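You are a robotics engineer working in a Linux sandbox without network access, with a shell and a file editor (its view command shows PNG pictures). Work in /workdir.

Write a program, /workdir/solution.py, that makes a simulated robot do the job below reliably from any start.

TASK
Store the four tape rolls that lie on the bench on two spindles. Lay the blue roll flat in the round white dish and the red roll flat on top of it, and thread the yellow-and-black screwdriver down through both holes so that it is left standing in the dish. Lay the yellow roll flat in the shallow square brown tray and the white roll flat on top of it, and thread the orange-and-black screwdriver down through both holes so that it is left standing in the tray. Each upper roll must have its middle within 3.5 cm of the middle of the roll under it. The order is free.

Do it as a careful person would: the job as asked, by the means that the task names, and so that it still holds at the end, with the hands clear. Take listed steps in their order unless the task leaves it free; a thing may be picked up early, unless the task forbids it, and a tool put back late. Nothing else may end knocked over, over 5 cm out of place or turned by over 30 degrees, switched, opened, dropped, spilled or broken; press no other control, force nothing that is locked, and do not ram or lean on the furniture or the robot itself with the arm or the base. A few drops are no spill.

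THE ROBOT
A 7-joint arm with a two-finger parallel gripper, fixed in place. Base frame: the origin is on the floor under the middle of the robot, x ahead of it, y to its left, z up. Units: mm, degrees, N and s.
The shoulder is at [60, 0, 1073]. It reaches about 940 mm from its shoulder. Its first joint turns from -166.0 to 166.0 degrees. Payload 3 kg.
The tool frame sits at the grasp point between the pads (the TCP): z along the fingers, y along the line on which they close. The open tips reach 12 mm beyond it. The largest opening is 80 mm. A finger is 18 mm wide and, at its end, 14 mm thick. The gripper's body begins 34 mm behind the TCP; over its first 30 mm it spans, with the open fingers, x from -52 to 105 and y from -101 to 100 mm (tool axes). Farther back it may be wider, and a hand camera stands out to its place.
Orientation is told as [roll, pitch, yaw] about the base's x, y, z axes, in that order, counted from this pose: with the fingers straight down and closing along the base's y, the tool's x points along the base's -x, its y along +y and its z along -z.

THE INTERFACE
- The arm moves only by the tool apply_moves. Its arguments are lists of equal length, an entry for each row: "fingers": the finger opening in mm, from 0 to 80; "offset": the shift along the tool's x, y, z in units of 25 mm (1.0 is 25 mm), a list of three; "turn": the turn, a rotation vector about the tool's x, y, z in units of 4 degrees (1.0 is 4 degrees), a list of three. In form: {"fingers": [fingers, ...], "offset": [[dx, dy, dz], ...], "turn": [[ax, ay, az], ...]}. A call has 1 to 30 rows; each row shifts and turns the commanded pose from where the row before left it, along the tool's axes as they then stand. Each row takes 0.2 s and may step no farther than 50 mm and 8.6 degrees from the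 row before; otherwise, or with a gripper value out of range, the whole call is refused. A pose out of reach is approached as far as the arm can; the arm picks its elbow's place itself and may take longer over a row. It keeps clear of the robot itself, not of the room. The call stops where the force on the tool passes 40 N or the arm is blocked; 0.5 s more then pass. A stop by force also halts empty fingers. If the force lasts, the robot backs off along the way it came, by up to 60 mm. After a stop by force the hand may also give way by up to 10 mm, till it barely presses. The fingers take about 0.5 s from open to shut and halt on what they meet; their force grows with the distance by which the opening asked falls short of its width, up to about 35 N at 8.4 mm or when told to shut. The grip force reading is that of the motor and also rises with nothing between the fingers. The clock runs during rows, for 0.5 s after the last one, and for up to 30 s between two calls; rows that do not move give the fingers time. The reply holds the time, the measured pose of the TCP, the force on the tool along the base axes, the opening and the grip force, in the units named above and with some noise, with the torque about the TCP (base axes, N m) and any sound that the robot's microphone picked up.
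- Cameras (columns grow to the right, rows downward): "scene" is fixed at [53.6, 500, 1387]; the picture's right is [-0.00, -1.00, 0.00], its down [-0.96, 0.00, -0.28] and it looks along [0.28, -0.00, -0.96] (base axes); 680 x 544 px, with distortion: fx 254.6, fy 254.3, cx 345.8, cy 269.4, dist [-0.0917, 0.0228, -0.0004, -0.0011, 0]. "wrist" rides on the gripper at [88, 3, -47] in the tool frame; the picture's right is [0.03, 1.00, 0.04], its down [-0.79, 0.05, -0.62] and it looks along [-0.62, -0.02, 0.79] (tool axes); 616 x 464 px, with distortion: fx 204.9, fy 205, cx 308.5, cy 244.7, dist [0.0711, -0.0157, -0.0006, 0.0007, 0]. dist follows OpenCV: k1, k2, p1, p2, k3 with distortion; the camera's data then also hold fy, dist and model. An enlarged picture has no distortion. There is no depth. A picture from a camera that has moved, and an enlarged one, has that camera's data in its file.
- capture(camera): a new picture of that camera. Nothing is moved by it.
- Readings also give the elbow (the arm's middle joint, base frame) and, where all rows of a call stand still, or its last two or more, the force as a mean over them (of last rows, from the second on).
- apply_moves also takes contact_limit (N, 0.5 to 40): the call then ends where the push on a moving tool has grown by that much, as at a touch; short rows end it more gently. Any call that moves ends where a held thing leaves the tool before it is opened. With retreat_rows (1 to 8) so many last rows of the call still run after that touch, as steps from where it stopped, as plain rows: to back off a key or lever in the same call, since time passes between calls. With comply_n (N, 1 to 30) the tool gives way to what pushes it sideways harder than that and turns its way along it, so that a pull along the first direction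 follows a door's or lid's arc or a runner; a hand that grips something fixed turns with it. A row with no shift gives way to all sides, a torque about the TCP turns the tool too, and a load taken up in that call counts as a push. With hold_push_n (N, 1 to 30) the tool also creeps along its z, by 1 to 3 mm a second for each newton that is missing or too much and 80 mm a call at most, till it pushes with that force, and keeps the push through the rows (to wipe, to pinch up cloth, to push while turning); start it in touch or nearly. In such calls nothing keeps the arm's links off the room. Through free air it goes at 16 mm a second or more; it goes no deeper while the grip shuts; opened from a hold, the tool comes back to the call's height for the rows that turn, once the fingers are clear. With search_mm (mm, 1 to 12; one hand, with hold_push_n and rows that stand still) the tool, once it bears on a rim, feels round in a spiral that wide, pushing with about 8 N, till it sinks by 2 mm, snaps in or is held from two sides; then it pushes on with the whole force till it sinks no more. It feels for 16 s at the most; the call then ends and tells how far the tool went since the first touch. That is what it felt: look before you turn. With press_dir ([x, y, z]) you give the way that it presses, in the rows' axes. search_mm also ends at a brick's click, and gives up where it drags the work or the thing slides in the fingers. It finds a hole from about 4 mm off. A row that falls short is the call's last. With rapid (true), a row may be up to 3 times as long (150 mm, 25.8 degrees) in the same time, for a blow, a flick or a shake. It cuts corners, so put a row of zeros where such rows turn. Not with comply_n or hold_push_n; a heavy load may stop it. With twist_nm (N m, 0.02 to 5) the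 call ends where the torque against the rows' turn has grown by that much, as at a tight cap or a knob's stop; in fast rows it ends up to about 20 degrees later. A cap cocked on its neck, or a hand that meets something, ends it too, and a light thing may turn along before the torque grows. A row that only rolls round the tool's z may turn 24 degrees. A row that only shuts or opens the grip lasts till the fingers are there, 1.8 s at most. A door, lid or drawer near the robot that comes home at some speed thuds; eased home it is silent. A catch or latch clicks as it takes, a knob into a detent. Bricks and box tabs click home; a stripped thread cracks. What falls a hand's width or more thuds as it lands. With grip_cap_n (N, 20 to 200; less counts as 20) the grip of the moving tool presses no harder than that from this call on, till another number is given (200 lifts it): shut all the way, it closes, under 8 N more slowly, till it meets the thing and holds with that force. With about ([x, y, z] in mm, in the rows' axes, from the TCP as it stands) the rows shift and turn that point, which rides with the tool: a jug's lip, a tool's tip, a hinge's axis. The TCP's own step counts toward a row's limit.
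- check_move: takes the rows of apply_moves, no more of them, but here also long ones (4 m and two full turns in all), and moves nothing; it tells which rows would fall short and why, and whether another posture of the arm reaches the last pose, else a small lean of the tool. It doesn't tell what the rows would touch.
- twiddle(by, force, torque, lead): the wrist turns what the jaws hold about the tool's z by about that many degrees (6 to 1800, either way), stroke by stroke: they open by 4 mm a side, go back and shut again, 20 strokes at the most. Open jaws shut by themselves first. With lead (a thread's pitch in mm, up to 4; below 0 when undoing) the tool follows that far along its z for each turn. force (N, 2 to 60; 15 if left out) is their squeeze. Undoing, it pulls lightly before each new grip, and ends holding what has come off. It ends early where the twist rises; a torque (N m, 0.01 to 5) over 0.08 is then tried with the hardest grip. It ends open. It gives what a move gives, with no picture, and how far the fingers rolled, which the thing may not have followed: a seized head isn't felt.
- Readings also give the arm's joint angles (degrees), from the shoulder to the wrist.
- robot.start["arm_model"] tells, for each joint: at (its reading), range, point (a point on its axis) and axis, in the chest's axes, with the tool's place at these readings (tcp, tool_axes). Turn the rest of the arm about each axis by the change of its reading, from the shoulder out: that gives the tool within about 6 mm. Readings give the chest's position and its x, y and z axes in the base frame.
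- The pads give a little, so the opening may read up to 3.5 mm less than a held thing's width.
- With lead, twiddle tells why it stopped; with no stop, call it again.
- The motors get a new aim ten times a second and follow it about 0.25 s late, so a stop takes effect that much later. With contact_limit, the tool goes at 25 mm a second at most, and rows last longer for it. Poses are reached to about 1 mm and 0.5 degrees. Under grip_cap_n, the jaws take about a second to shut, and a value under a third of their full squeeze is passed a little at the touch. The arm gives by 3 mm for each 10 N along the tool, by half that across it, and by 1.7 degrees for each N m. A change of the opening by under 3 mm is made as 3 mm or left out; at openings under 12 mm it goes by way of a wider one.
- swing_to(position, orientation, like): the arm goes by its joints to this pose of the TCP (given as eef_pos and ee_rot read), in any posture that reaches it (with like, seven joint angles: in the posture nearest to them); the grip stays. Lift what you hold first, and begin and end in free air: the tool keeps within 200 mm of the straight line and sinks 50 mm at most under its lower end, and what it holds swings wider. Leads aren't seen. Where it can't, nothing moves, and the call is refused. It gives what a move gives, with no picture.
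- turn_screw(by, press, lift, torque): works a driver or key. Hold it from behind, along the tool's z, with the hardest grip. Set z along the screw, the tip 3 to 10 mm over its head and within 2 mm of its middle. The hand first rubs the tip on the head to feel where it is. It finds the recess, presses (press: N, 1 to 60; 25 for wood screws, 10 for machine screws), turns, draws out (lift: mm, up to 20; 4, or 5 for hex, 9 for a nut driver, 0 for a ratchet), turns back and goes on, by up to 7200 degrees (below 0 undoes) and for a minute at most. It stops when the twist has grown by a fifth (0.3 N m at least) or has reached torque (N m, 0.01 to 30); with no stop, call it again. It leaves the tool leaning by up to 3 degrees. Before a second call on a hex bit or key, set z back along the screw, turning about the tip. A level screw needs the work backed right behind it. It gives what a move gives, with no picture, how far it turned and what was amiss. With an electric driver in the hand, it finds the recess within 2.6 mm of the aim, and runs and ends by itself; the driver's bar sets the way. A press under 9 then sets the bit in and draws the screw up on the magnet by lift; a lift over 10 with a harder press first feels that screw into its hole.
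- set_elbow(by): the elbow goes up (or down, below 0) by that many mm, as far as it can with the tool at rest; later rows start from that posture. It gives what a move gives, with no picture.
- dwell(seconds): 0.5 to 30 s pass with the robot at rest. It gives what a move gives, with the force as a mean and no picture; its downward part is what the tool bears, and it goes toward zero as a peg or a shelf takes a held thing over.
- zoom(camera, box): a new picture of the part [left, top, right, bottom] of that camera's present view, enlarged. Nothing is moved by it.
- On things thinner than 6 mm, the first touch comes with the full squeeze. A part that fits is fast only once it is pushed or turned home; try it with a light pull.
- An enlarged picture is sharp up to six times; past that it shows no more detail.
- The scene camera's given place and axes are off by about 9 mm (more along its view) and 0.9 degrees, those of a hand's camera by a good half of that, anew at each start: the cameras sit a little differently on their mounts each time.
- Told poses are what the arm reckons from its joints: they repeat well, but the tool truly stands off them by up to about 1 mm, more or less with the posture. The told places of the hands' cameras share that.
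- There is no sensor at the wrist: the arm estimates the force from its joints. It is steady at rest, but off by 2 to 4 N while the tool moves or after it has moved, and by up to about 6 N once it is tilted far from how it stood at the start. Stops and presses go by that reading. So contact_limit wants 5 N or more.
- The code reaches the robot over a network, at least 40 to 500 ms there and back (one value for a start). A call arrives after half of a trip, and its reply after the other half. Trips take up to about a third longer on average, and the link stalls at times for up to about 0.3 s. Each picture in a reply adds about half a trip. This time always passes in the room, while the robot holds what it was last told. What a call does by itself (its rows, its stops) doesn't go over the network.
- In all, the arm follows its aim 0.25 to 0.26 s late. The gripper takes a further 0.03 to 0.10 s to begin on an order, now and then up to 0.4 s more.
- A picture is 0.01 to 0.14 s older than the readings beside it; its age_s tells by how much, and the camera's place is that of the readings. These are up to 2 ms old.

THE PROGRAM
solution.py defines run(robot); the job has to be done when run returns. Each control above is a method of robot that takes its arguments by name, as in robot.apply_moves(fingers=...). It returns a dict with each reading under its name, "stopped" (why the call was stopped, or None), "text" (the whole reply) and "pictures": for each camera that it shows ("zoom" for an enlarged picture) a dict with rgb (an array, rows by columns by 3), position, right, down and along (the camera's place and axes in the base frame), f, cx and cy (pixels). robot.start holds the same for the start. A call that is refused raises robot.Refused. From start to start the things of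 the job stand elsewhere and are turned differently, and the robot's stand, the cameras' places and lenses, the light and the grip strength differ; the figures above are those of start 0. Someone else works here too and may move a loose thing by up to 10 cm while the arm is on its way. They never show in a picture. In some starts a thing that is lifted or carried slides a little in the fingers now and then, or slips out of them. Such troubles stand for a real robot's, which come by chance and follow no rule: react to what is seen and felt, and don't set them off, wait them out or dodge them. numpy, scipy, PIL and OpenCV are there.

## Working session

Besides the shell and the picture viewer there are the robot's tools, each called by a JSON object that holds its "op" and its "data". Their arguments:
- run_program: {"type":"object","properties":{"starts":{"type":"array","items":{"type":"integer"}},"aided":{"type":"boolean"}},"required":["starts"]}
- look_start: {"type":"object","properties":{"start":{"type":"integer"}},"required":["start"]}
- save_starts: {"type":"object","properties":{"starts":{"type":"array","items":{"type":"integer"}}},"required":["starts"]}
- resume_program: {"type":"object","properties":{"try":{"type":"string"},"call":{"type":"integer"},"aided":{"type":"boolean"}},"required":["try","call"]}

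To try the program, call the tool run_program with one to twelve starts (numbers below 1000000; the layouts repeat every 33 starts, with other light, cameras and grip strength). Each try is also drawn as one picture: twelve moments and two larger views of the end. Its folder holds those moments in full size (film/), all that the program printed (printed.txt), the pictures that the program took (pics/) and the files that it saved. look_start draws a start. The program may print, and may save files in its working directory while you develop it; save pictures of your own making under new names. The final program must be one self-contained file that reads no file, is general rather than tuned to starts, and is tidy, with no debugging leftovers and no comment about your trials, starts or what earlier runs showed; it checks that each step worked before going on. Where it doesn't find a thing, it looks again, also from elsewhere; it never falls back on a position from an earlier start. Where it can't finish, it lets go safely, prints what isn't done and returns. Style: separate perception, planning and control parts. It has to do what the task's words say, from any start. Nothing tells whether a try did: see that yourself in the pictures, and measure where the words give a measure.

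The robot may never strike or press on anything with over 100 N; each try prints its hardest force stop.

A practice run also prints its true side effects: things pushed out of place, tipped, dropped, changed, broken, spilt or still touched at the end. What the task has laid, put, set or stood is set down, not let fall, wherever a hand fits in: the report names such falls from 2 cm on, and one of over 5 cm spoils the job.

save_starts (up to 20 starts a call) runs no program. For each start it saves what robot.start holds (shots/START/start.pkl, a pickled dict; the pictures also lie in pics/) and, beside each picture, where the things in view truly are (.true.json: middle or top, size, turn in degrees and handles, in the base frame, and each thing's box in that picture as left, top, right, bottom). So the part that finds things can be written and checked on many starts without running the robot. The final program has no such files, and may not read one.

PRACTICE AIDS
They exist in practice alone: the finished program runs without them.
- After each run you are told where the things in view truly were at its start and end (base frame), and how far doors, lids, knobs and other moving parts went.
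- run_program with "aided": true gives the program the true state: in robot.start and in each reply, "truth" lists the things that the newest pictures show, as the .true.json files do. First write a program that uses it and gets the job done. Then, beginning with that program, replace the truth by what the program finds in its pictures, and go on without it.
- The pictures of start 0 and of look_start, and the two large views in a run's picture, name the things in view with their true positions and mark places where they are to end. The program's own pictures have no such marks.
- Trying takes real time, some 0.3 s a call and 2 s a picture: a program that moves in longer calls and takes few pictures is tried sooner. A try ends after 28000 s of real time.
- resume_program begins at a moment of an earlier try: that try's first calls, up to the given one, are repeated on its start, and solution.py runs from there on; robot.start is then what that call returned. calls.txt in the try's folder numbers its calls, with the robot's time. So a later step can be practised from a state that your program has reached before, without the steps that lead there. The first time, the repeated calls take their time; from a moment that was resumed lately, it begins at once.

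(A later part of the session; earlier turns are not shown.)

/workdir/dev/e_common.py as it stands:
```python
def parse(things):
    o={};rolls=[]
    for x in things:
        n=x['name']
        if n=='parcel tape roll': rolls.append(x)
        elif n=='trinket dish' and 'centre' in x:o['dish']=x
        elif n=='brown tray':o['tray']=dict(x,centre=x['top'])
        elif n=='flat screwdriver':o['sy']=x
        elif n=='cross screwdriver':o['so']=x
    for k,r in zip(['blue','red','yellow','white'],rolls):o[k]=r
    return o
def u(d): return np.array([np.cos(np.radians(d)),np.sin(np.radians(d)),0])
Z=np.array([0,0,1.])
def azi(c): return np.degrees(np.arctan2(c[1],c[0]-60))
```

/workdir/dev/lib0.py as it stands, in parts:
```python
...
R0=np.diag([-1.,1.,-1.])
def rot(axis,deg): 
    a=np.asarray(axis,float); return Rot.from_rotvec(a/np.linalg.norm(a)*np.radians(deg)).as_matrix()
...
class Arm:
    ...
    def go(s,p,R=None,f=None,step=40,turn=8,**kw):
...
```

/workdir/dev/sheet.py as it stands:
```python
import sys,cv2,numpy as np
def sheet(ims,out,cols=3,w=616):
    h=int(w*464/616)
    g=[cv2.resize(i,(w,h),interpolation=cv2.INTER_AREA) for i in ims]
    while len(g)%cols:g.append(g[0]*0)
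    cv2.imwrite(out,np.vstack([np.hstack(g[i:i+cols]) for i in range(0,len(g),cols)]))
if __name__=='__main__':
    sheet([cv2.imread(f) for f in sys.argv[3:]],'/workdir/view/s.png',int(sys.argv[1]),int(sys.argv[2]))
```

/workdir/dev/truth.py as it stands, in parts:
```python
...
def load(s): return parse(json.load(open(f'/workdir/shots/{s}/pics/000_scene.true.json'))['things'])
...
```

```bash
cd /workdir; cut -c1-175 runs/005_start0/printed.txt | sed -n 8,34p; cd runs/005_start0/pics; ls *.png | tr '\n' ' '; python3 ../../../dev/sheet.py 3 616 $(ls *_zoom.png | sed -n '1,3p;5,8p') $(ls *_wrist.png | tail -n 4 | head -n 2)
```

```text
go [346.1 692.6 864. ] err [-0.3  0.5  1. ] 0.14 F [-0.5, -0.7, 0.8] T [0.19, -0.15, -0.08] w 59.7 0.1 q [42.0, 57.8, 39.1, 71.4, -36.7, 63.0, -137.0] None t 111.9 []
go [346.1 692.6 834. ] err [ 0.8 -0.1 -0.5] 0.1 F [-0.6, 0.2, 0.9] T [0.02, -0.03, -0.1] w 59.7 0.0 q [42.6, 60.5, 37.8, 71.1, -37.8, 60.6, -136.8] None t 113.8 []
grip 0 [346.2, 692.4, 833.6] 32.8 35.0 [0.7, -0.2, -0.4]
   TRUE sy [296.0, 650.0, 834.0] -140.0 0 [818.0, 850.0] [[342.0, 689.0, 834.0]]
go [346.1 692.6 894. ] err [ 0.3 -0.3  0.3] 0.14 F [0.2, -0.8, -1.5] T [0.05, -0.09, -0.09] w 32.8 35.1 q [41.5, 55.3, 39.9, 71.5, -35.5, 65.2, -137.5] None t 117.3 []
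   TRUE sy [296.0, 650.0, 895.0] -140.0 0 [879.0, 910.0] [[342.0, 689.0, 894.0]]
go [ 346.1  692.6 1034. ] err [ 0.1  0.7 -0.8] 0.64 F [0.9, -0.8, -1.8] T [0.08, 0.09, -0.22] w 32.8 35.2 q [43.0, 48.6, 42.8, 61.6, -30.8, 80.6, -140.4] None t 119.6 []
go [ 346.1  692.6 1131. ] err [-0.9 -0.3  0.7] 0.45 F [-1.4, -0.6, -2.8] T [0.29, -0.79, -0.12] w 32.8 35.4 q [70.4, 34.9, 16.7, 85.6, -101.5, 89.6, -60.9] None t 123.8 []
   TRUE sy [345.0, 694.0, 1066.0] 65.0 90 [958.0, 1173.0] [[345.0, 693.0, 1126.0]]
go [ 647.  347. 1131.] err [-0.2 -0.4 -1.5] 0.28 F [-2.0, 0.6, -2.7] T [0.27, -0.73, -0.17] w 32.8 34.6 q [39.7, 8.4, -2.1, 120.0, -128.5, 51.5, -37.4] None t 128.3 []
   TRUE sy [646.0, 348.0, 1064.0] 93.0 90 [956.0, 1171.0] [[647.0, 347.0, 1124.0]]
go [ 647.  347. 1061.] err [0.2 0.8 0.2] 0.36 F [-1.5, -0.2, -1.3] T [0.22, -0.72, 0.01] w 32.8 35.0 q [40.0, 14.9, -1.5, 121.3, -131.9, 57.0, -31.0] None t 130.6 []
go [ 685.7  347.  1009.6] err [-0.2 -1.  -0.2] 0.44 F [-2.0, -0.5, -0.4] T [0.3, -0.58, -0.08] w 32.8 35.0 q [35.6, 22.3, -2.1, 111.8, -127.0, 41.7, -35.2] None t 132.8 []
   TRUE sy [670.0, 347.0, 945.0] 177.0 77 [837.0, 1053.0] [[684.0, 347.0, 1004.0]]
go [685.7 347.  988.6] err [ 0.  -0.1 13.2] 0.44 F [-2.1, 0.0, 0.1] T [0.27, -0.61, -0.13] w 32.8 34.7 q [35.6, 23.2, -2.0, 111.7, -127.4, 42.2, -34.5] stopped in row 9: the f
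   TRUE sy [670.0, 348.0, 937.0] 177.0 77 [830.0, 1045.0] [[684.0, 347.0, 996.0]]
grip 42 [685.6, 347.0, 1001.7] 41.8 0.2 [-0.8, -0.4, -0.2]
   TRUE sy [668.0, 346.0, 933.0] 96.0 90 [825.0, 1042.0] [[669.0, 341.0, 993.0]]
grip 70 [685.6, 347.0, 1001.7] 69.9 0.0 [-0.8, -0.4, -0.1]
   TRUE sy [668.0, 345.0, 933.0] 95.0 90 [825.0, 1042.0] [[669.0, 339.0, 993.0]]
   TRUE sy [668.0, 345.0, 933.0] 95.0 90 [825.0, 1042.0] [[669.0, 339.0, 993.0]]
go [ 627.1  347.  1035.2] err [-1.   0.1 -0.2] 0.3 F [-0.9, -0.4, -1.6] T [0.15, -0.64, -0.05] w 69.9 0.1 q [38.2, 12.8, -0.6, 122.2, -123.1, 45.0, -37.6] None t 143.1 []
   TRUE sy [633.0, 333.0, 927.0] 33.0 104 [818.0, 1036.0] [[619.0, 324.0, 985.0]]
go [ 626.1  347.1 1135. ] err [ 1.1 -1.1  0. ] 0.23 F [-1.4, 0.3, -1.8] T [0.22, -0.77, -0.22] w 69.9 0.0 q [36.9, 4.0, -0.7, 120.0, -113.8, 38.8, -51.0] None t 144.7 []
   TRUE sy [628.0, 335.0, 925.0] 19.0 109 [818.0, 1032.0] [[610.0, 329.0, 982.0]]
go [ 221.9  754.2 1080. ] err [-0.3  0.1 -0.6] 0.22 F [0.2, -2.5, 1.4] T [0.28, 0.02, -0.18] w 69.9 0.1 q [68.7, 54.6, 25.1, 35.8, -20.4, 92.3, -56.9] None t 154.4 []
go [172.  750.7 944. ] err [-0.6  0.2 -1.1] 0.37 F [0.2, 0.0, 1.2] T [0.09, -0.04, -0.16] w 69.9 0.0 q [61.6, 50.9, 31.9, 66.8, -26.2, 68.7, -91.1] None t 156.3 []
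080_wrist.png 085_wrist.png 086_zoom.png 089_wrist.png 090_zoom.png 095_wrist.png 098_wrist.png 103_wrist.png 104_scene.png 108_wrist.png 109_zoom.png 116_wrist.png 119_zoom.png 123_wrist.png 124_zoom.png 126_wrist.png 127_zoom.png 132_wrist.png 135_wrist.png 140_wrist.png 141_scene.png 145_wrist.png 146_zoom.png 152_wrist.png 156_zoom.png 
```

View /workdir/view/s.png

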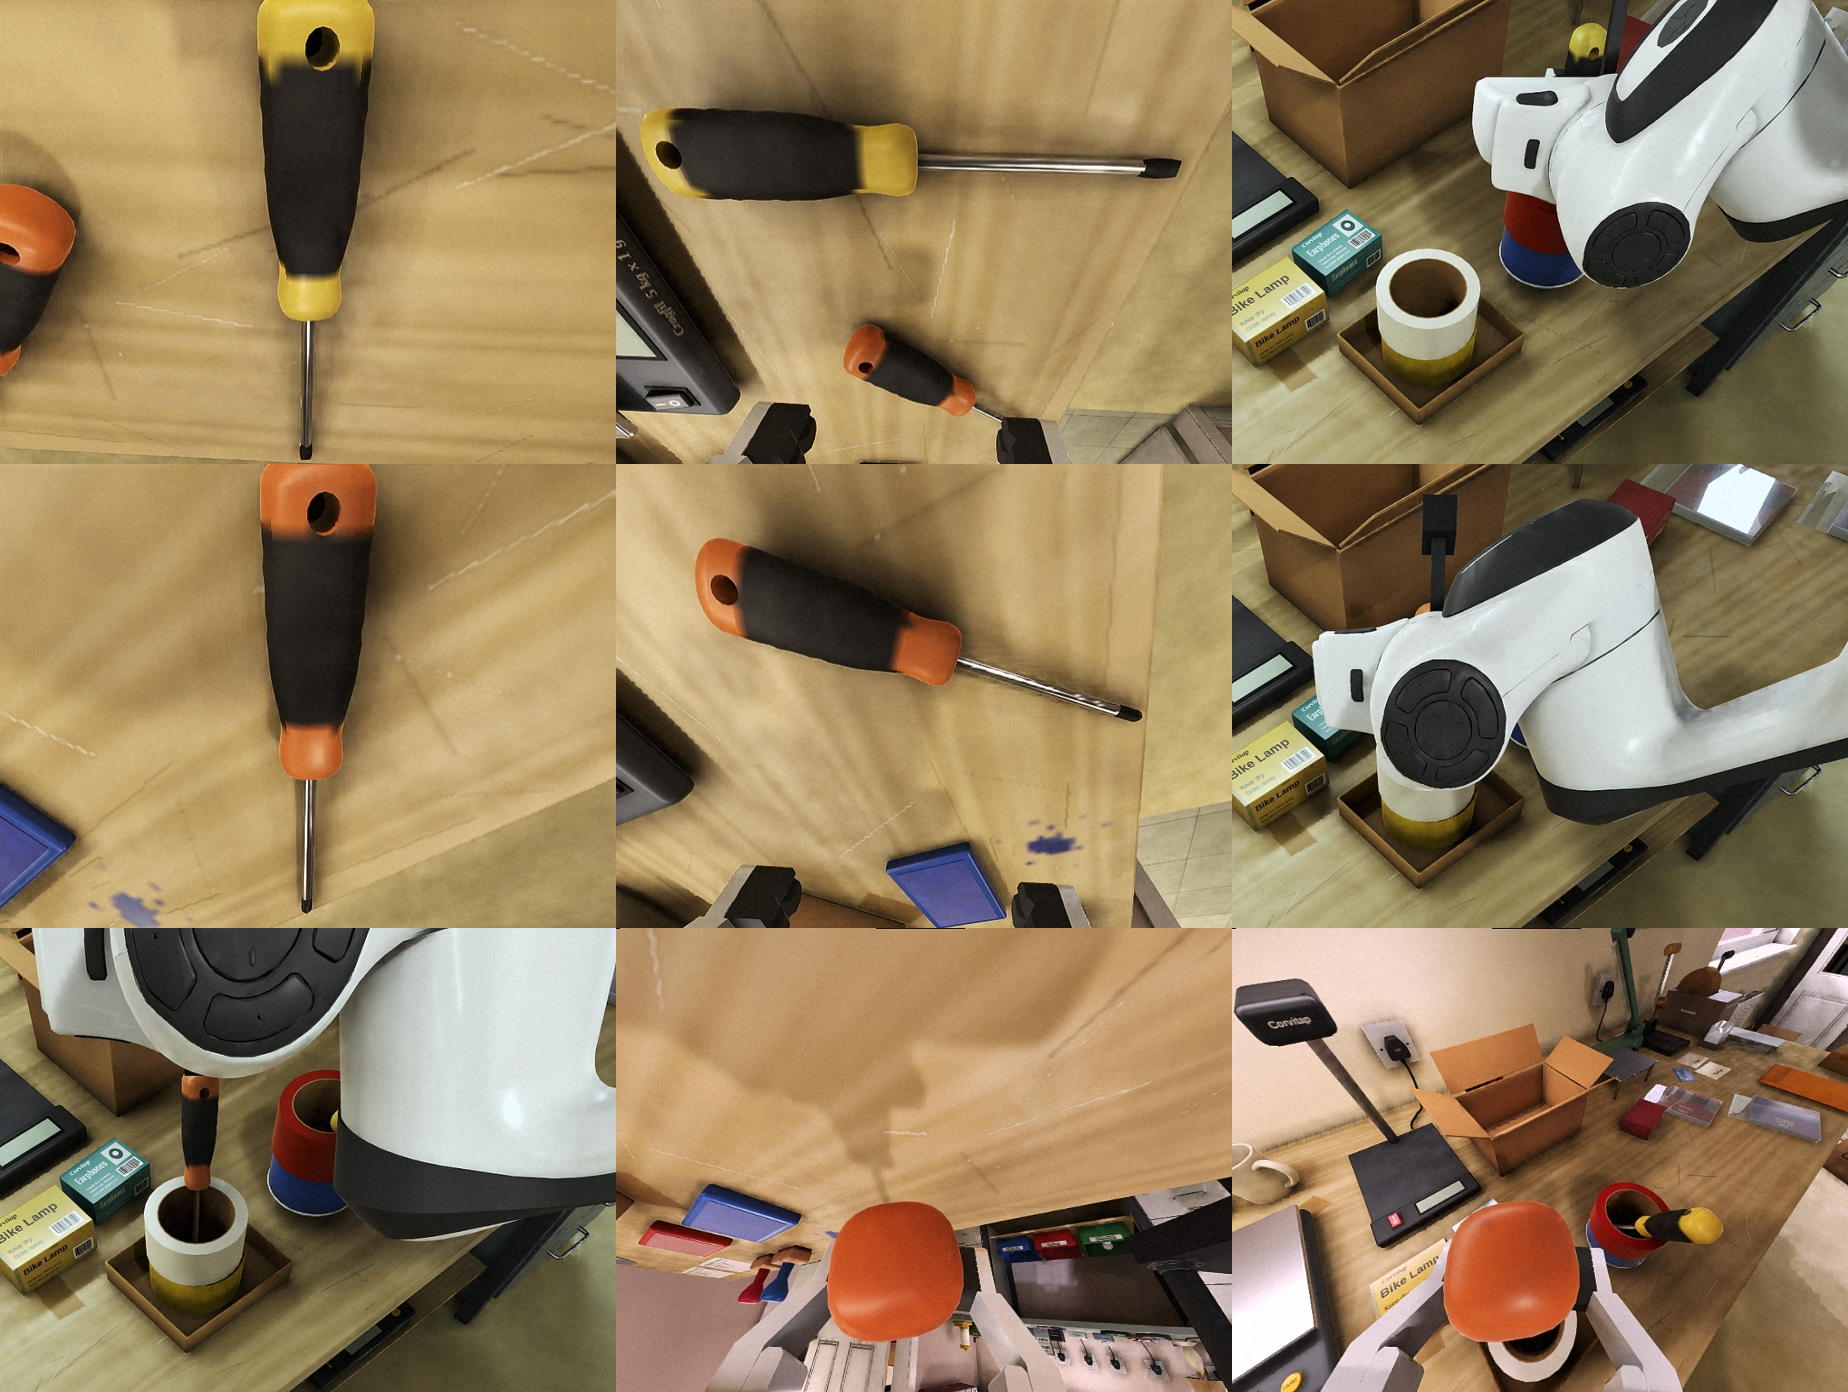

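```bash
cd /workdir; cat > dev/e4.py <<'E'
def ori(yaw,phi=0): return rot(Z,yaw)@rot([0,1,0],-phi)@R0
import io,contextlib
def run(robot):
    a=Arm(robot); a.f=30.
    out=[]
    with contextlib.redirect_stdout(io.StringIO()):
        a.go(a.p+Z*80)
        a.go([600,350,1100],ori(130,-30)); R=ori(200,-90); a.go([600,350,1100],R)
        c=np.array([646,350,939.]); f=u(20)
        for d in [20,40,55,70,85,100,115,135]:   # stack reaches d behind the TCP
            p=c+f*(d-52)
            a.go(p+Z*100,R); a.go(p+Z*8,R,step=3,contact_limit=5)
            out.append(('under',d,round(a.p[2]-939,1),bool(a.last['stopped']))); a.go(p+Z*100,R)
        a.go([600,350,1100],ori(130,-30))
        for phi in (0,15):
            R=ori(60,phi); p=c+u(60)*125
            a.go(p+Z*100,R); a.go(p+Z*20,R); a.go(p-Z*50,R,step=3,contact_limit=5)
            out.append(('camera',phi,round(a.p[2]-939,1),bool(a.last['stopped']))); a.go(p+Z*100,R)
    for o in out: print(o)
E
cat dev/lib0.py dev/e_common.py dev/e4.py > solution.py
```

```text
(no output)
```

{"op": "resume_program", "data": {"try": "004_start0", "call": 64}}

```text
start 0: the program ran to its end; ended at 184 s after 37 calls; force stops 0; side effects: none; picture: runs/006_start0/film.png
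truly, at the start (base frame, mm): parcel tape roll middle [658.0, 205.0, 843.0], turned -139.0 degrees; trinket dish middle [648.0, 344.0, 831.0], turned -151.0 degrees; parcel tape roll middle [842.0, 62.0, 843.0], turned 28.0 degrees; flat screwdriver middle [297.0, 650.0, 834.0], turned -139.0 degrees; trinket dish top [648.0, 344.0, 827.0], turned -151.0 degrees; parcel tape roll middle [309.0, 526.0, 843.0], turned 120.0 degrees; brown tray top [524.0, 477.0, 822.0], turned -48.0 degrees; parcel tape roll middle [813.0, 248.0, 843.0], turned 150.0 degrees; cross screwdriver middle [162.0, 750.0, 834.0], turned -176.0 degrees
truly, at the end (base frame, mm): parcel tape roll middle [647.0, 345.0, 867.0], turned -138.0 degrees; trinket dish middle [648.0, 344.0, 831.0], turned -150.0 degrees; parcel tape roll middle [648.0, 351.0, 915.0], turned 31.0 degrees; flat screwdriver middle [297.0, 650.0, 834.0], turned -139.0 degrees; parcel tape roll middle [521.0, 482.0, 847.0], turned 122.0 degrees; parcel tape roll middle [519.0, 485.0, 895.0], turned 153.0 degrees; cross screwdriver middle [162.0, 750.0, 834.0], turned -176.0 degrees; order carton front flap middle [841.0, 464.0, 972.0], turned to 138.5 degrees (shut 0.0, open 170.0); order carton left flap middle [819.0, 664.0, 963.0], turned to 146.2 degrees (shut 0.0, open 170.0); earphones box middle [652.0, 589.0, 836.0], turned -44.0 degrees; tray middle [521.0, 479.0, 834.0], turned -48.0 degrees; order carton middle [928.0, 541.0, 879.0], turned -48.0 degrees; bike lamp box middle [557.0, 661.0, 841.0], turned -49.0 degrees; order carton right flap middle [1037.0, 418.0, 963.0], turned to 146.4 degrees (shut 0.0, open 170.0); order carton back flap middle [1007.0, 611.0, 980.0], turned to 120.5 degrees (shut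 0.0, open 170.0); barcode scanner power switch middle [654.0, 753.0, 842.0], turned to -10.0 degrees (shut -10.0, open 10.0)
truly, parts that move: order carton front flap turns from 0 (shut) to 170 (open) degrees: 138.5 at the start, 138.5 to 138.5 on the way, 138.5 at the end; order carton left flap turns from 0 (shut) to 170 (open) degrees: 146.2 at the start, 146.2 to 146.2 on the way, 146.2 at the end; barcode scanner power switch turns from -10 (shut) to 10 (open) degrees: -10 at the start, -10 to -10 on the way, -10 at the end; order carton right flap turns from 0 (shut) to 170 (open) degrees: 146.4 at the start, 146.4 to 146.4 on the way, 146.4 at the end; order carton back flap turns from 0 (shut) to 170 (open) degrees: 120.5 at the start, 120.5 to 120.5 on the way, 120.5 at the end
('under', 20, np.float64(9.9), False)
('under', 40, np.float64(17.5), True)
('under', 55, np.float64(51.8), True)
('under', 70, np.float64(51.5), True)
('under', 85, np.float64(51.9), True)
('under', 100, np.float64(51.4), True)
('under', 115, np.float64(42.7), True)
('under', 135, np.float64(51.5), True)
('camera', 0, np.float64(-49.5), False)
('camera', 15, np.float64(-51.7), False)
```

```bash
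cd /workdir; mkdir -p src; cat > src/a_head.py <<'E'
"""Stack four tape rolls in pairs and stand a screwdriver through each pair.

Parts, in order: the things and their geometry, perception, planning, control, the job.
Lengths are in mm and angles in degrees; positions are in the robot's base frame.
"""
from collections import namedtuple
from itertools import product

import cv2
import numpy as np
from scipy.optimize import least_squares
from scipy.spatial import ConvexHull
from scipy.spatial.transform import Rotation

# ======================================================================================
# The things and their geometry
# ======================================================================================

Spindle = namedtuple("Spindle", "holder lower upper driver")
DISH, TRAY = "white dish", "brown tray"
SPINDLES = (Spindle(DISH, "blue roll", "red roll", "yellow screwdriver"),
            Spindle(TRAY, "yellow roll", "white roll", "orange screwdriver"))
ROLLS = tuple(name for s in SPINDLES for name in (s.lower, s.upper))
DRIVERS = tuple(s.driver for s in SPINDLES)
THINGS = ROLLS + (DISH, TRAY) + DRIVERS

ROLL_RADIUS, ROLL_HEIGHT, BORE_RADIUS, WALL_MIDDLE = 52.0, 48.0, 36.5, 43.5
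DISH_RADIUS, DISH_HEIGHT = 55.0, 24.0
TRAY_HALF, TRAY_HEIGHT = np.array([80.0, 70.0]), 30.0
SEAT_HEIGHT = {DISH: DISH_HEIGHT, TRAY: 3.5}    # where the lower roll comes to lie
FLOOR_HEIGHT = {DISH: 4.5, TRAY: 3.5}           # where the screwdriver's tip comes to stand
DRIVER_LENGTH = dict(zip(DRIVERS, (214.0, 204.0)))
HANDLE_LENGTH, HANDLE_RADIUS, COLLAR_RADIUS, SHAFT_RADIUS = 114.0, 16.0, 14.0, 3.3

UP = np.array([0.0, 0.0, 1.0])
FINGERS_DOWN = np.diag([-1.0, 1.0, -1.0])


class Setback(Exception):
    """A step has not gone as planned; the job looks again and goes on from what it finds."""


class Frame:
    """A rigid placement.

    Rolls, dish and tray have their origin in the middle of the underside and z up;
    a screwdriver has it at the butt, with x towards the tip.
    """

    def __init__(self, origin, axes=None):
        self.origin = np.array(origin, float)
        self.axes = np.eye(3) if axes is None else np.array(axes, float)

    def __matmul__(self, other):
        return Frame(self.place(other.origin), self.axes @ other.axes)

    def place(self, points):
        return np.asarray(points, float) @ self.axes.T + self.origin

    def local(self, points):
        return (np.asarray(points, float) - self.origin) @ self.axes

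    def inverse(self):
        return Frame(-self.origin @ self.axes, self.axes.T)

    def tilt(self):
        return float(np.degrees(np.arccos(np.clip(self.axes[2, 2], -1, 1))))


def turn(vector):
    """Rotation matrix of a rotation vector."""
    return Rotation.from_rotvec(vector, degrees=True).as_matrix()


def heading(angle):
    """Level unit vector(s) at that angle from the x axis."""
    angle = np.radians(angle)
    return np.stack([np.cos(angle), np.sin(angle), np.zeros_like(angle)], -1)


def bearing(vector):
    return float(np.degrees(np.arctan2(vector[1], vector[0])))


def wrap(angle, middle=0.0):
    """The same angle within half a turn of `middle`."""
    return (angle - middle + 180.0) % 360.0 - 180.0 + middle


def unit(vector):
    return vector / np.maximum(np.linalg.norm(vector, axis=-1, keepdims=True), 1e-9)


def level_distance(a, b):
    return float(np.hypot(a[0] - b[0], a[1] - b[1]))


def make_pose(position, yaw, pitch=0.0, roll=0.0):
    """A tool pose [x, y, z, yaw, roll, pitch].

    With all angles zero the fingers point down and the camera looks along +x. Pitch swings
    the fingers forward about the line on which they close, roll swings them to the left.
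    """
    return np.array([*position, yaw, roll, pitch], float)


def pose_axes(poses):
    poses = np.asarray(poses)
    turns = Rotation.from_euler("ZXY", poses[..., 3:].reshape(-1, 3), degrees=True)
    return turns.as_matrix().reshape(poses.shape[:-1] + (3, 3)) @ FINGERS_DOWN


def pose_frame(pose):
    return Frame(pose[:3], pose_axes(pose))


def frame_pose(frame, near_yaw):
    yaw, roll, pitch = Rotation.from_matrix(frame.axes @ FINGERS_DOWN).as_euler("ZXY", degrees=True)
    return make_pose(frame.origin, wrap(yaw, near_yaw), pitch, roll)


def shifted(pose, offset):
    return np.concatenate([pose[:3] + offset, pose[3:]])


E
cat > src/c_kin.py <<'E'
# ======================================================================================
# Planning
# ======================================================================================

class Kinematics:
    """The arm's model, evaluated for many postures at once."""

    def __init__(self, start):
        model = start["arm_model"]
        chest = Frame(start["chest position"], np.array(start["chest axes"]).T)
        self.home = np.array(model["at"])
        self.limits = np.array(model["range"])
        self.points = chest.place(model["point"])
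        self.axes = unit(np.array(model["axis"]) @ chest.axes.T)
        self.tool = chest @ Frame(model["tcp"], np.array(model["tool_axes"]).T)
        self.shoulder = self.points[0]

    def azimuth(self, point):
        return bearing(np.asarray(point[:3]) - self.shoulder)

    def forward(self, joints):
        """Tool positions, tool axes, joint points and joint axes of postures [n, 7]."""
        rotation = np.tile(np.eye(3), (len(joints), 1, 1))
        shift = np.zeros((len(joints), 3))
        points, axes = [], []
        for point, axis, angle in zip(self.points, self.axes, (joints - self.home).T):
            points.append(rotation @ point + shift)
            axes.append(rotation @ axis)
            rotation = rotation @ turn(angle[:, None] * axis)
            shift = points[-1] - rotation @ point
        return (rotation @ self.tool.origin + shift, rotation @ self.tool.axes,
                np.stack(points, 1), np.stack(axes, 1))

    def follow(self, joints, poses):
        """Postures reached from `joints` by the least motion, and by how much each falls short."""
        lever = 200.0
        wanted = pose_axes(poses)
        for rounds_left in (3, 2, 1, 0):
            position, axes, joint_points, joint_axes = self.forward(joints)
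            twist = Rotation.from_matrix(wanted @ axes.transpose(0, 2, 1)).as_rotvec()
            error = np.hstack([poses[:, :3] - position, lever * twist])
            if not rounds_left:
                break
            jacobian = np.concatenate([np.cross(joint_axes, position[:, None] - joint_points),
                                       lever * joint_axes], 2)
            normal = jacobian.transpose(0, 2, 1) @ jacobian + 60.0 * np.eye(6)
            step = np.degrees(jacobian @ np.linalg.solve(normal, error[..., None]))[..., 0]
            step /= np.maximum(np.abs(step).max(1, keepdims=True) / 15.0, 1.0)
            joints = np.clip(joints + step, *self.limits.T)
        return joints, np.linalg.norm(error, axis=1)

    def wrist_and_forearm(self, joints):
        """Spheres [n, m, 4] round the wrist and forearm, and the reach that is left in the arm."""
        _, _, points, axes = self.forward(joints)
        elbow, wrist, along, side = points[:, 3], points[:, 5], axes[:, 4], axes[:, 5]
        layout = np.array([(0, 0, 58), (0, 45, 58), (0, 85, 56), (70, 80, 54), (140, 55, 58),
                           (210, 15, 66), (290, 0, 66)], float)
        centres = (wrist[:, None] - layout[:, :1] * along[:, None] + layout[:, 1:2] * side[:, None])
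        radii = np.broadcast_to(layout[:, 2:], centres.shape[:2] + (1,))
        spare = (np.linalg.norm(elbow - self.shoulder, axis=1) + np.linalg.norm(wrist - elbow, axis=1)
                 - np.linalg.norm(wrist - self.shoulder, axis=1))
        return np.concatenate([centres, radii], 2), spare


E
cat > dev/t_ik.py <<'E'
import re,pickle
exec(open('/workdir/src/a_head.py').read()+open('/workdir/src/c_kin.py').read())
k=Kinematics(pickle.load(open('/workdir/shots/0/start.pkl','rb')))
Q=[k.home]
for r in ('004_start0','005_start0'):
    for l in open(f'/workdir/runs/{r}/printed.txt'):
        m=re.search(r' q (\[[^\]]*\])',l)
        if m:Q.append(np.array(eval(m.group(1))))
np.set_printoptions(precision=1,suppress=True,linewidth=150)
for a,b in zip(Q,Q[1:]):
    if np.abs(a-b).max()<20: continue
    p,R,_,_=k.forward(np.array([a,b]))
    rv=Rotation.from_matrix(R[0].T@R[1]).as_rotvec(degrees=True)
    q=a[None]
    for t in np.linspace(0,1,16)[1:]:
        q,e=k.follow(q,frame_pose(Frame(p[0]+(p[1]-p[0])*t,R[0]@turn(rv*t)),0)[None])
    s,sp=k.wrist_and_forearm(np.array([q[0],b]))
    print(b,q[0]-b,e,np.linalg.norm(s[0]-s[1],axis=1)[[0,2,4]],sp)
E
python3 dev/t_ik.py
```

```text
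[ 16.4  20.    7.2 105.4  -2.9  54.8   5.9] [ 0.3 -0.  -0.4  0.   0.1 -0.  -0.1] [0.] [0.1 0.2 0.4] [161.3 161.3]
[ 42.   13.3  28.2 116.9  -7.9  51.6   9.7] [ 0.2 -0.  -0.2  0.   0.1 -0.  -0.1] [0.] [0.1 0.1 0.2] [209.2 209.2]
[  6.4  43.7  18.6  68.7 -13.1  69.6 -73.8] [-0.  0.  0. -0. -0.  0.  0.] [0.] [0. 0. 0.] [47.2 47.2]
[ 24.2  24.3  27.  106.6 -13.3  52.3 -40.9] [-0.  0.  0. -0. -0.  0.  0.] [0.] [0. 0. 0.] [166. 166.]
[ -0.4  41.8  10.   70.4  -7.2  68.4 -54.7] [-0.  0.  0. -0. -0.  0.  0.] [0.] [0. 0. 0.] [51.1 51.1]
[ 18.9  26.9  16.8 100.6  -9.3  54.1 -24.9] [ 0.1 -0.  -0.1  0.   0.  -0.  -0. ] [0.] [0.  0.1 0.1] [142.9 142.9]
[ 49.6  45.4  33.   54.9 -23.   85.1 -63.7] [-0.2  0.1  0.3 -0.  -0.3  0.1  0.1] [0.] [0.1 0.2 0.4] [21.4 21.4]
[  35.4   44.5   45.2   85.8  -33.6   63.9 -133.5] [-0.2  0.2  0.4 -0.  -0.3  0.1  0.2] [0.] [0.2 0.3 0.7] [92.5 92.5]
[ 52.3  43.6  29.3  81.6 -22.9  60.7 -44.7] [-0.2  0.1  0.2 -0.  -0.2  0.   0.1] [0.] [0.1 0.2 0.4] [80.1 80.1]
[  40.9   53.4   41.3   70.9  -34.8   68.  -138. ] [-0.2  0.2  0.4 -0.  -0.3  0.1  0.1] [0.] [0.2 0.3 0.6] [52.2 52.2]
[  70.4   34.9   16.7   85.6 -101.5   89.6  -60.9] [ 1.3 -0.2 -1.8 -0.   0.8 -0.6  0.1] [0.] [0.2 0.2 1.6] [91.8 91.9]
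[  39.7    8.4   -2.1  120.  -128.5   51.5  -37.4] [ 0.5  0.  -0.5 -0.   0.  -0.   0. ] [0.] [0.1 0.1 0.2] [222.9 222.9]
[ 68.7  54.6  25.1  35.8 -20.4  92.3 -56.9] [ 0.4 -0.4 -1.3  0.4  1.1 -0.3 -0.2] [0.1] [0.4 0.4 1.1] [2.4 2.2]
[ 61.6  50.9  31.9  66.8 -26.2  68.7 -91.1] [-0.1  0.1  0.2 -0.  -0.2  0.   0.1] [0.] [0.1 0.2 0.3] [43.1 43.1]
[ 78.2  71.8  17.7  25.5 -16.9  83.8 -23.1] [-1.  -2.1  1.   4.3 -0.8 -1.8  0.6] [0.2] [1.  1.6 5. ] [0.2 0. ]
[  55.3   63.2   40.1   51.3  -21.    77.9 -101.1] [ 18.8  22.5 -12.6 -45.3   7.9  22.5  -7.5] [61.1] [49.8 52.9 89.8] [11.7 16.3]
[  63.2   63.7   38.1   29.3  -19.3   95.7 -102.1] [-0.6 -0.3  0.9  1.  -0.7 -0.4  0.3] [0.1] [0.4 0.7 1.4] [0.3 0.2]
[ 86.9  44.9   9.8  63.3 -81.1  90.9 -71.4] [ 1.  -0.1 -1.7  0.   1.1 -0.6 -0.1] [0.] [0.1 0.2 1.5] [36.  35.9]
[ 59.    8.3  -2.9 116.6 -96.4  53.6 -57.2] [ 0.9  0.  -0.9 -0.   0.1 -0.1  0. ] [0.] [0.  0.  0.3] [207.8 207.8]
```

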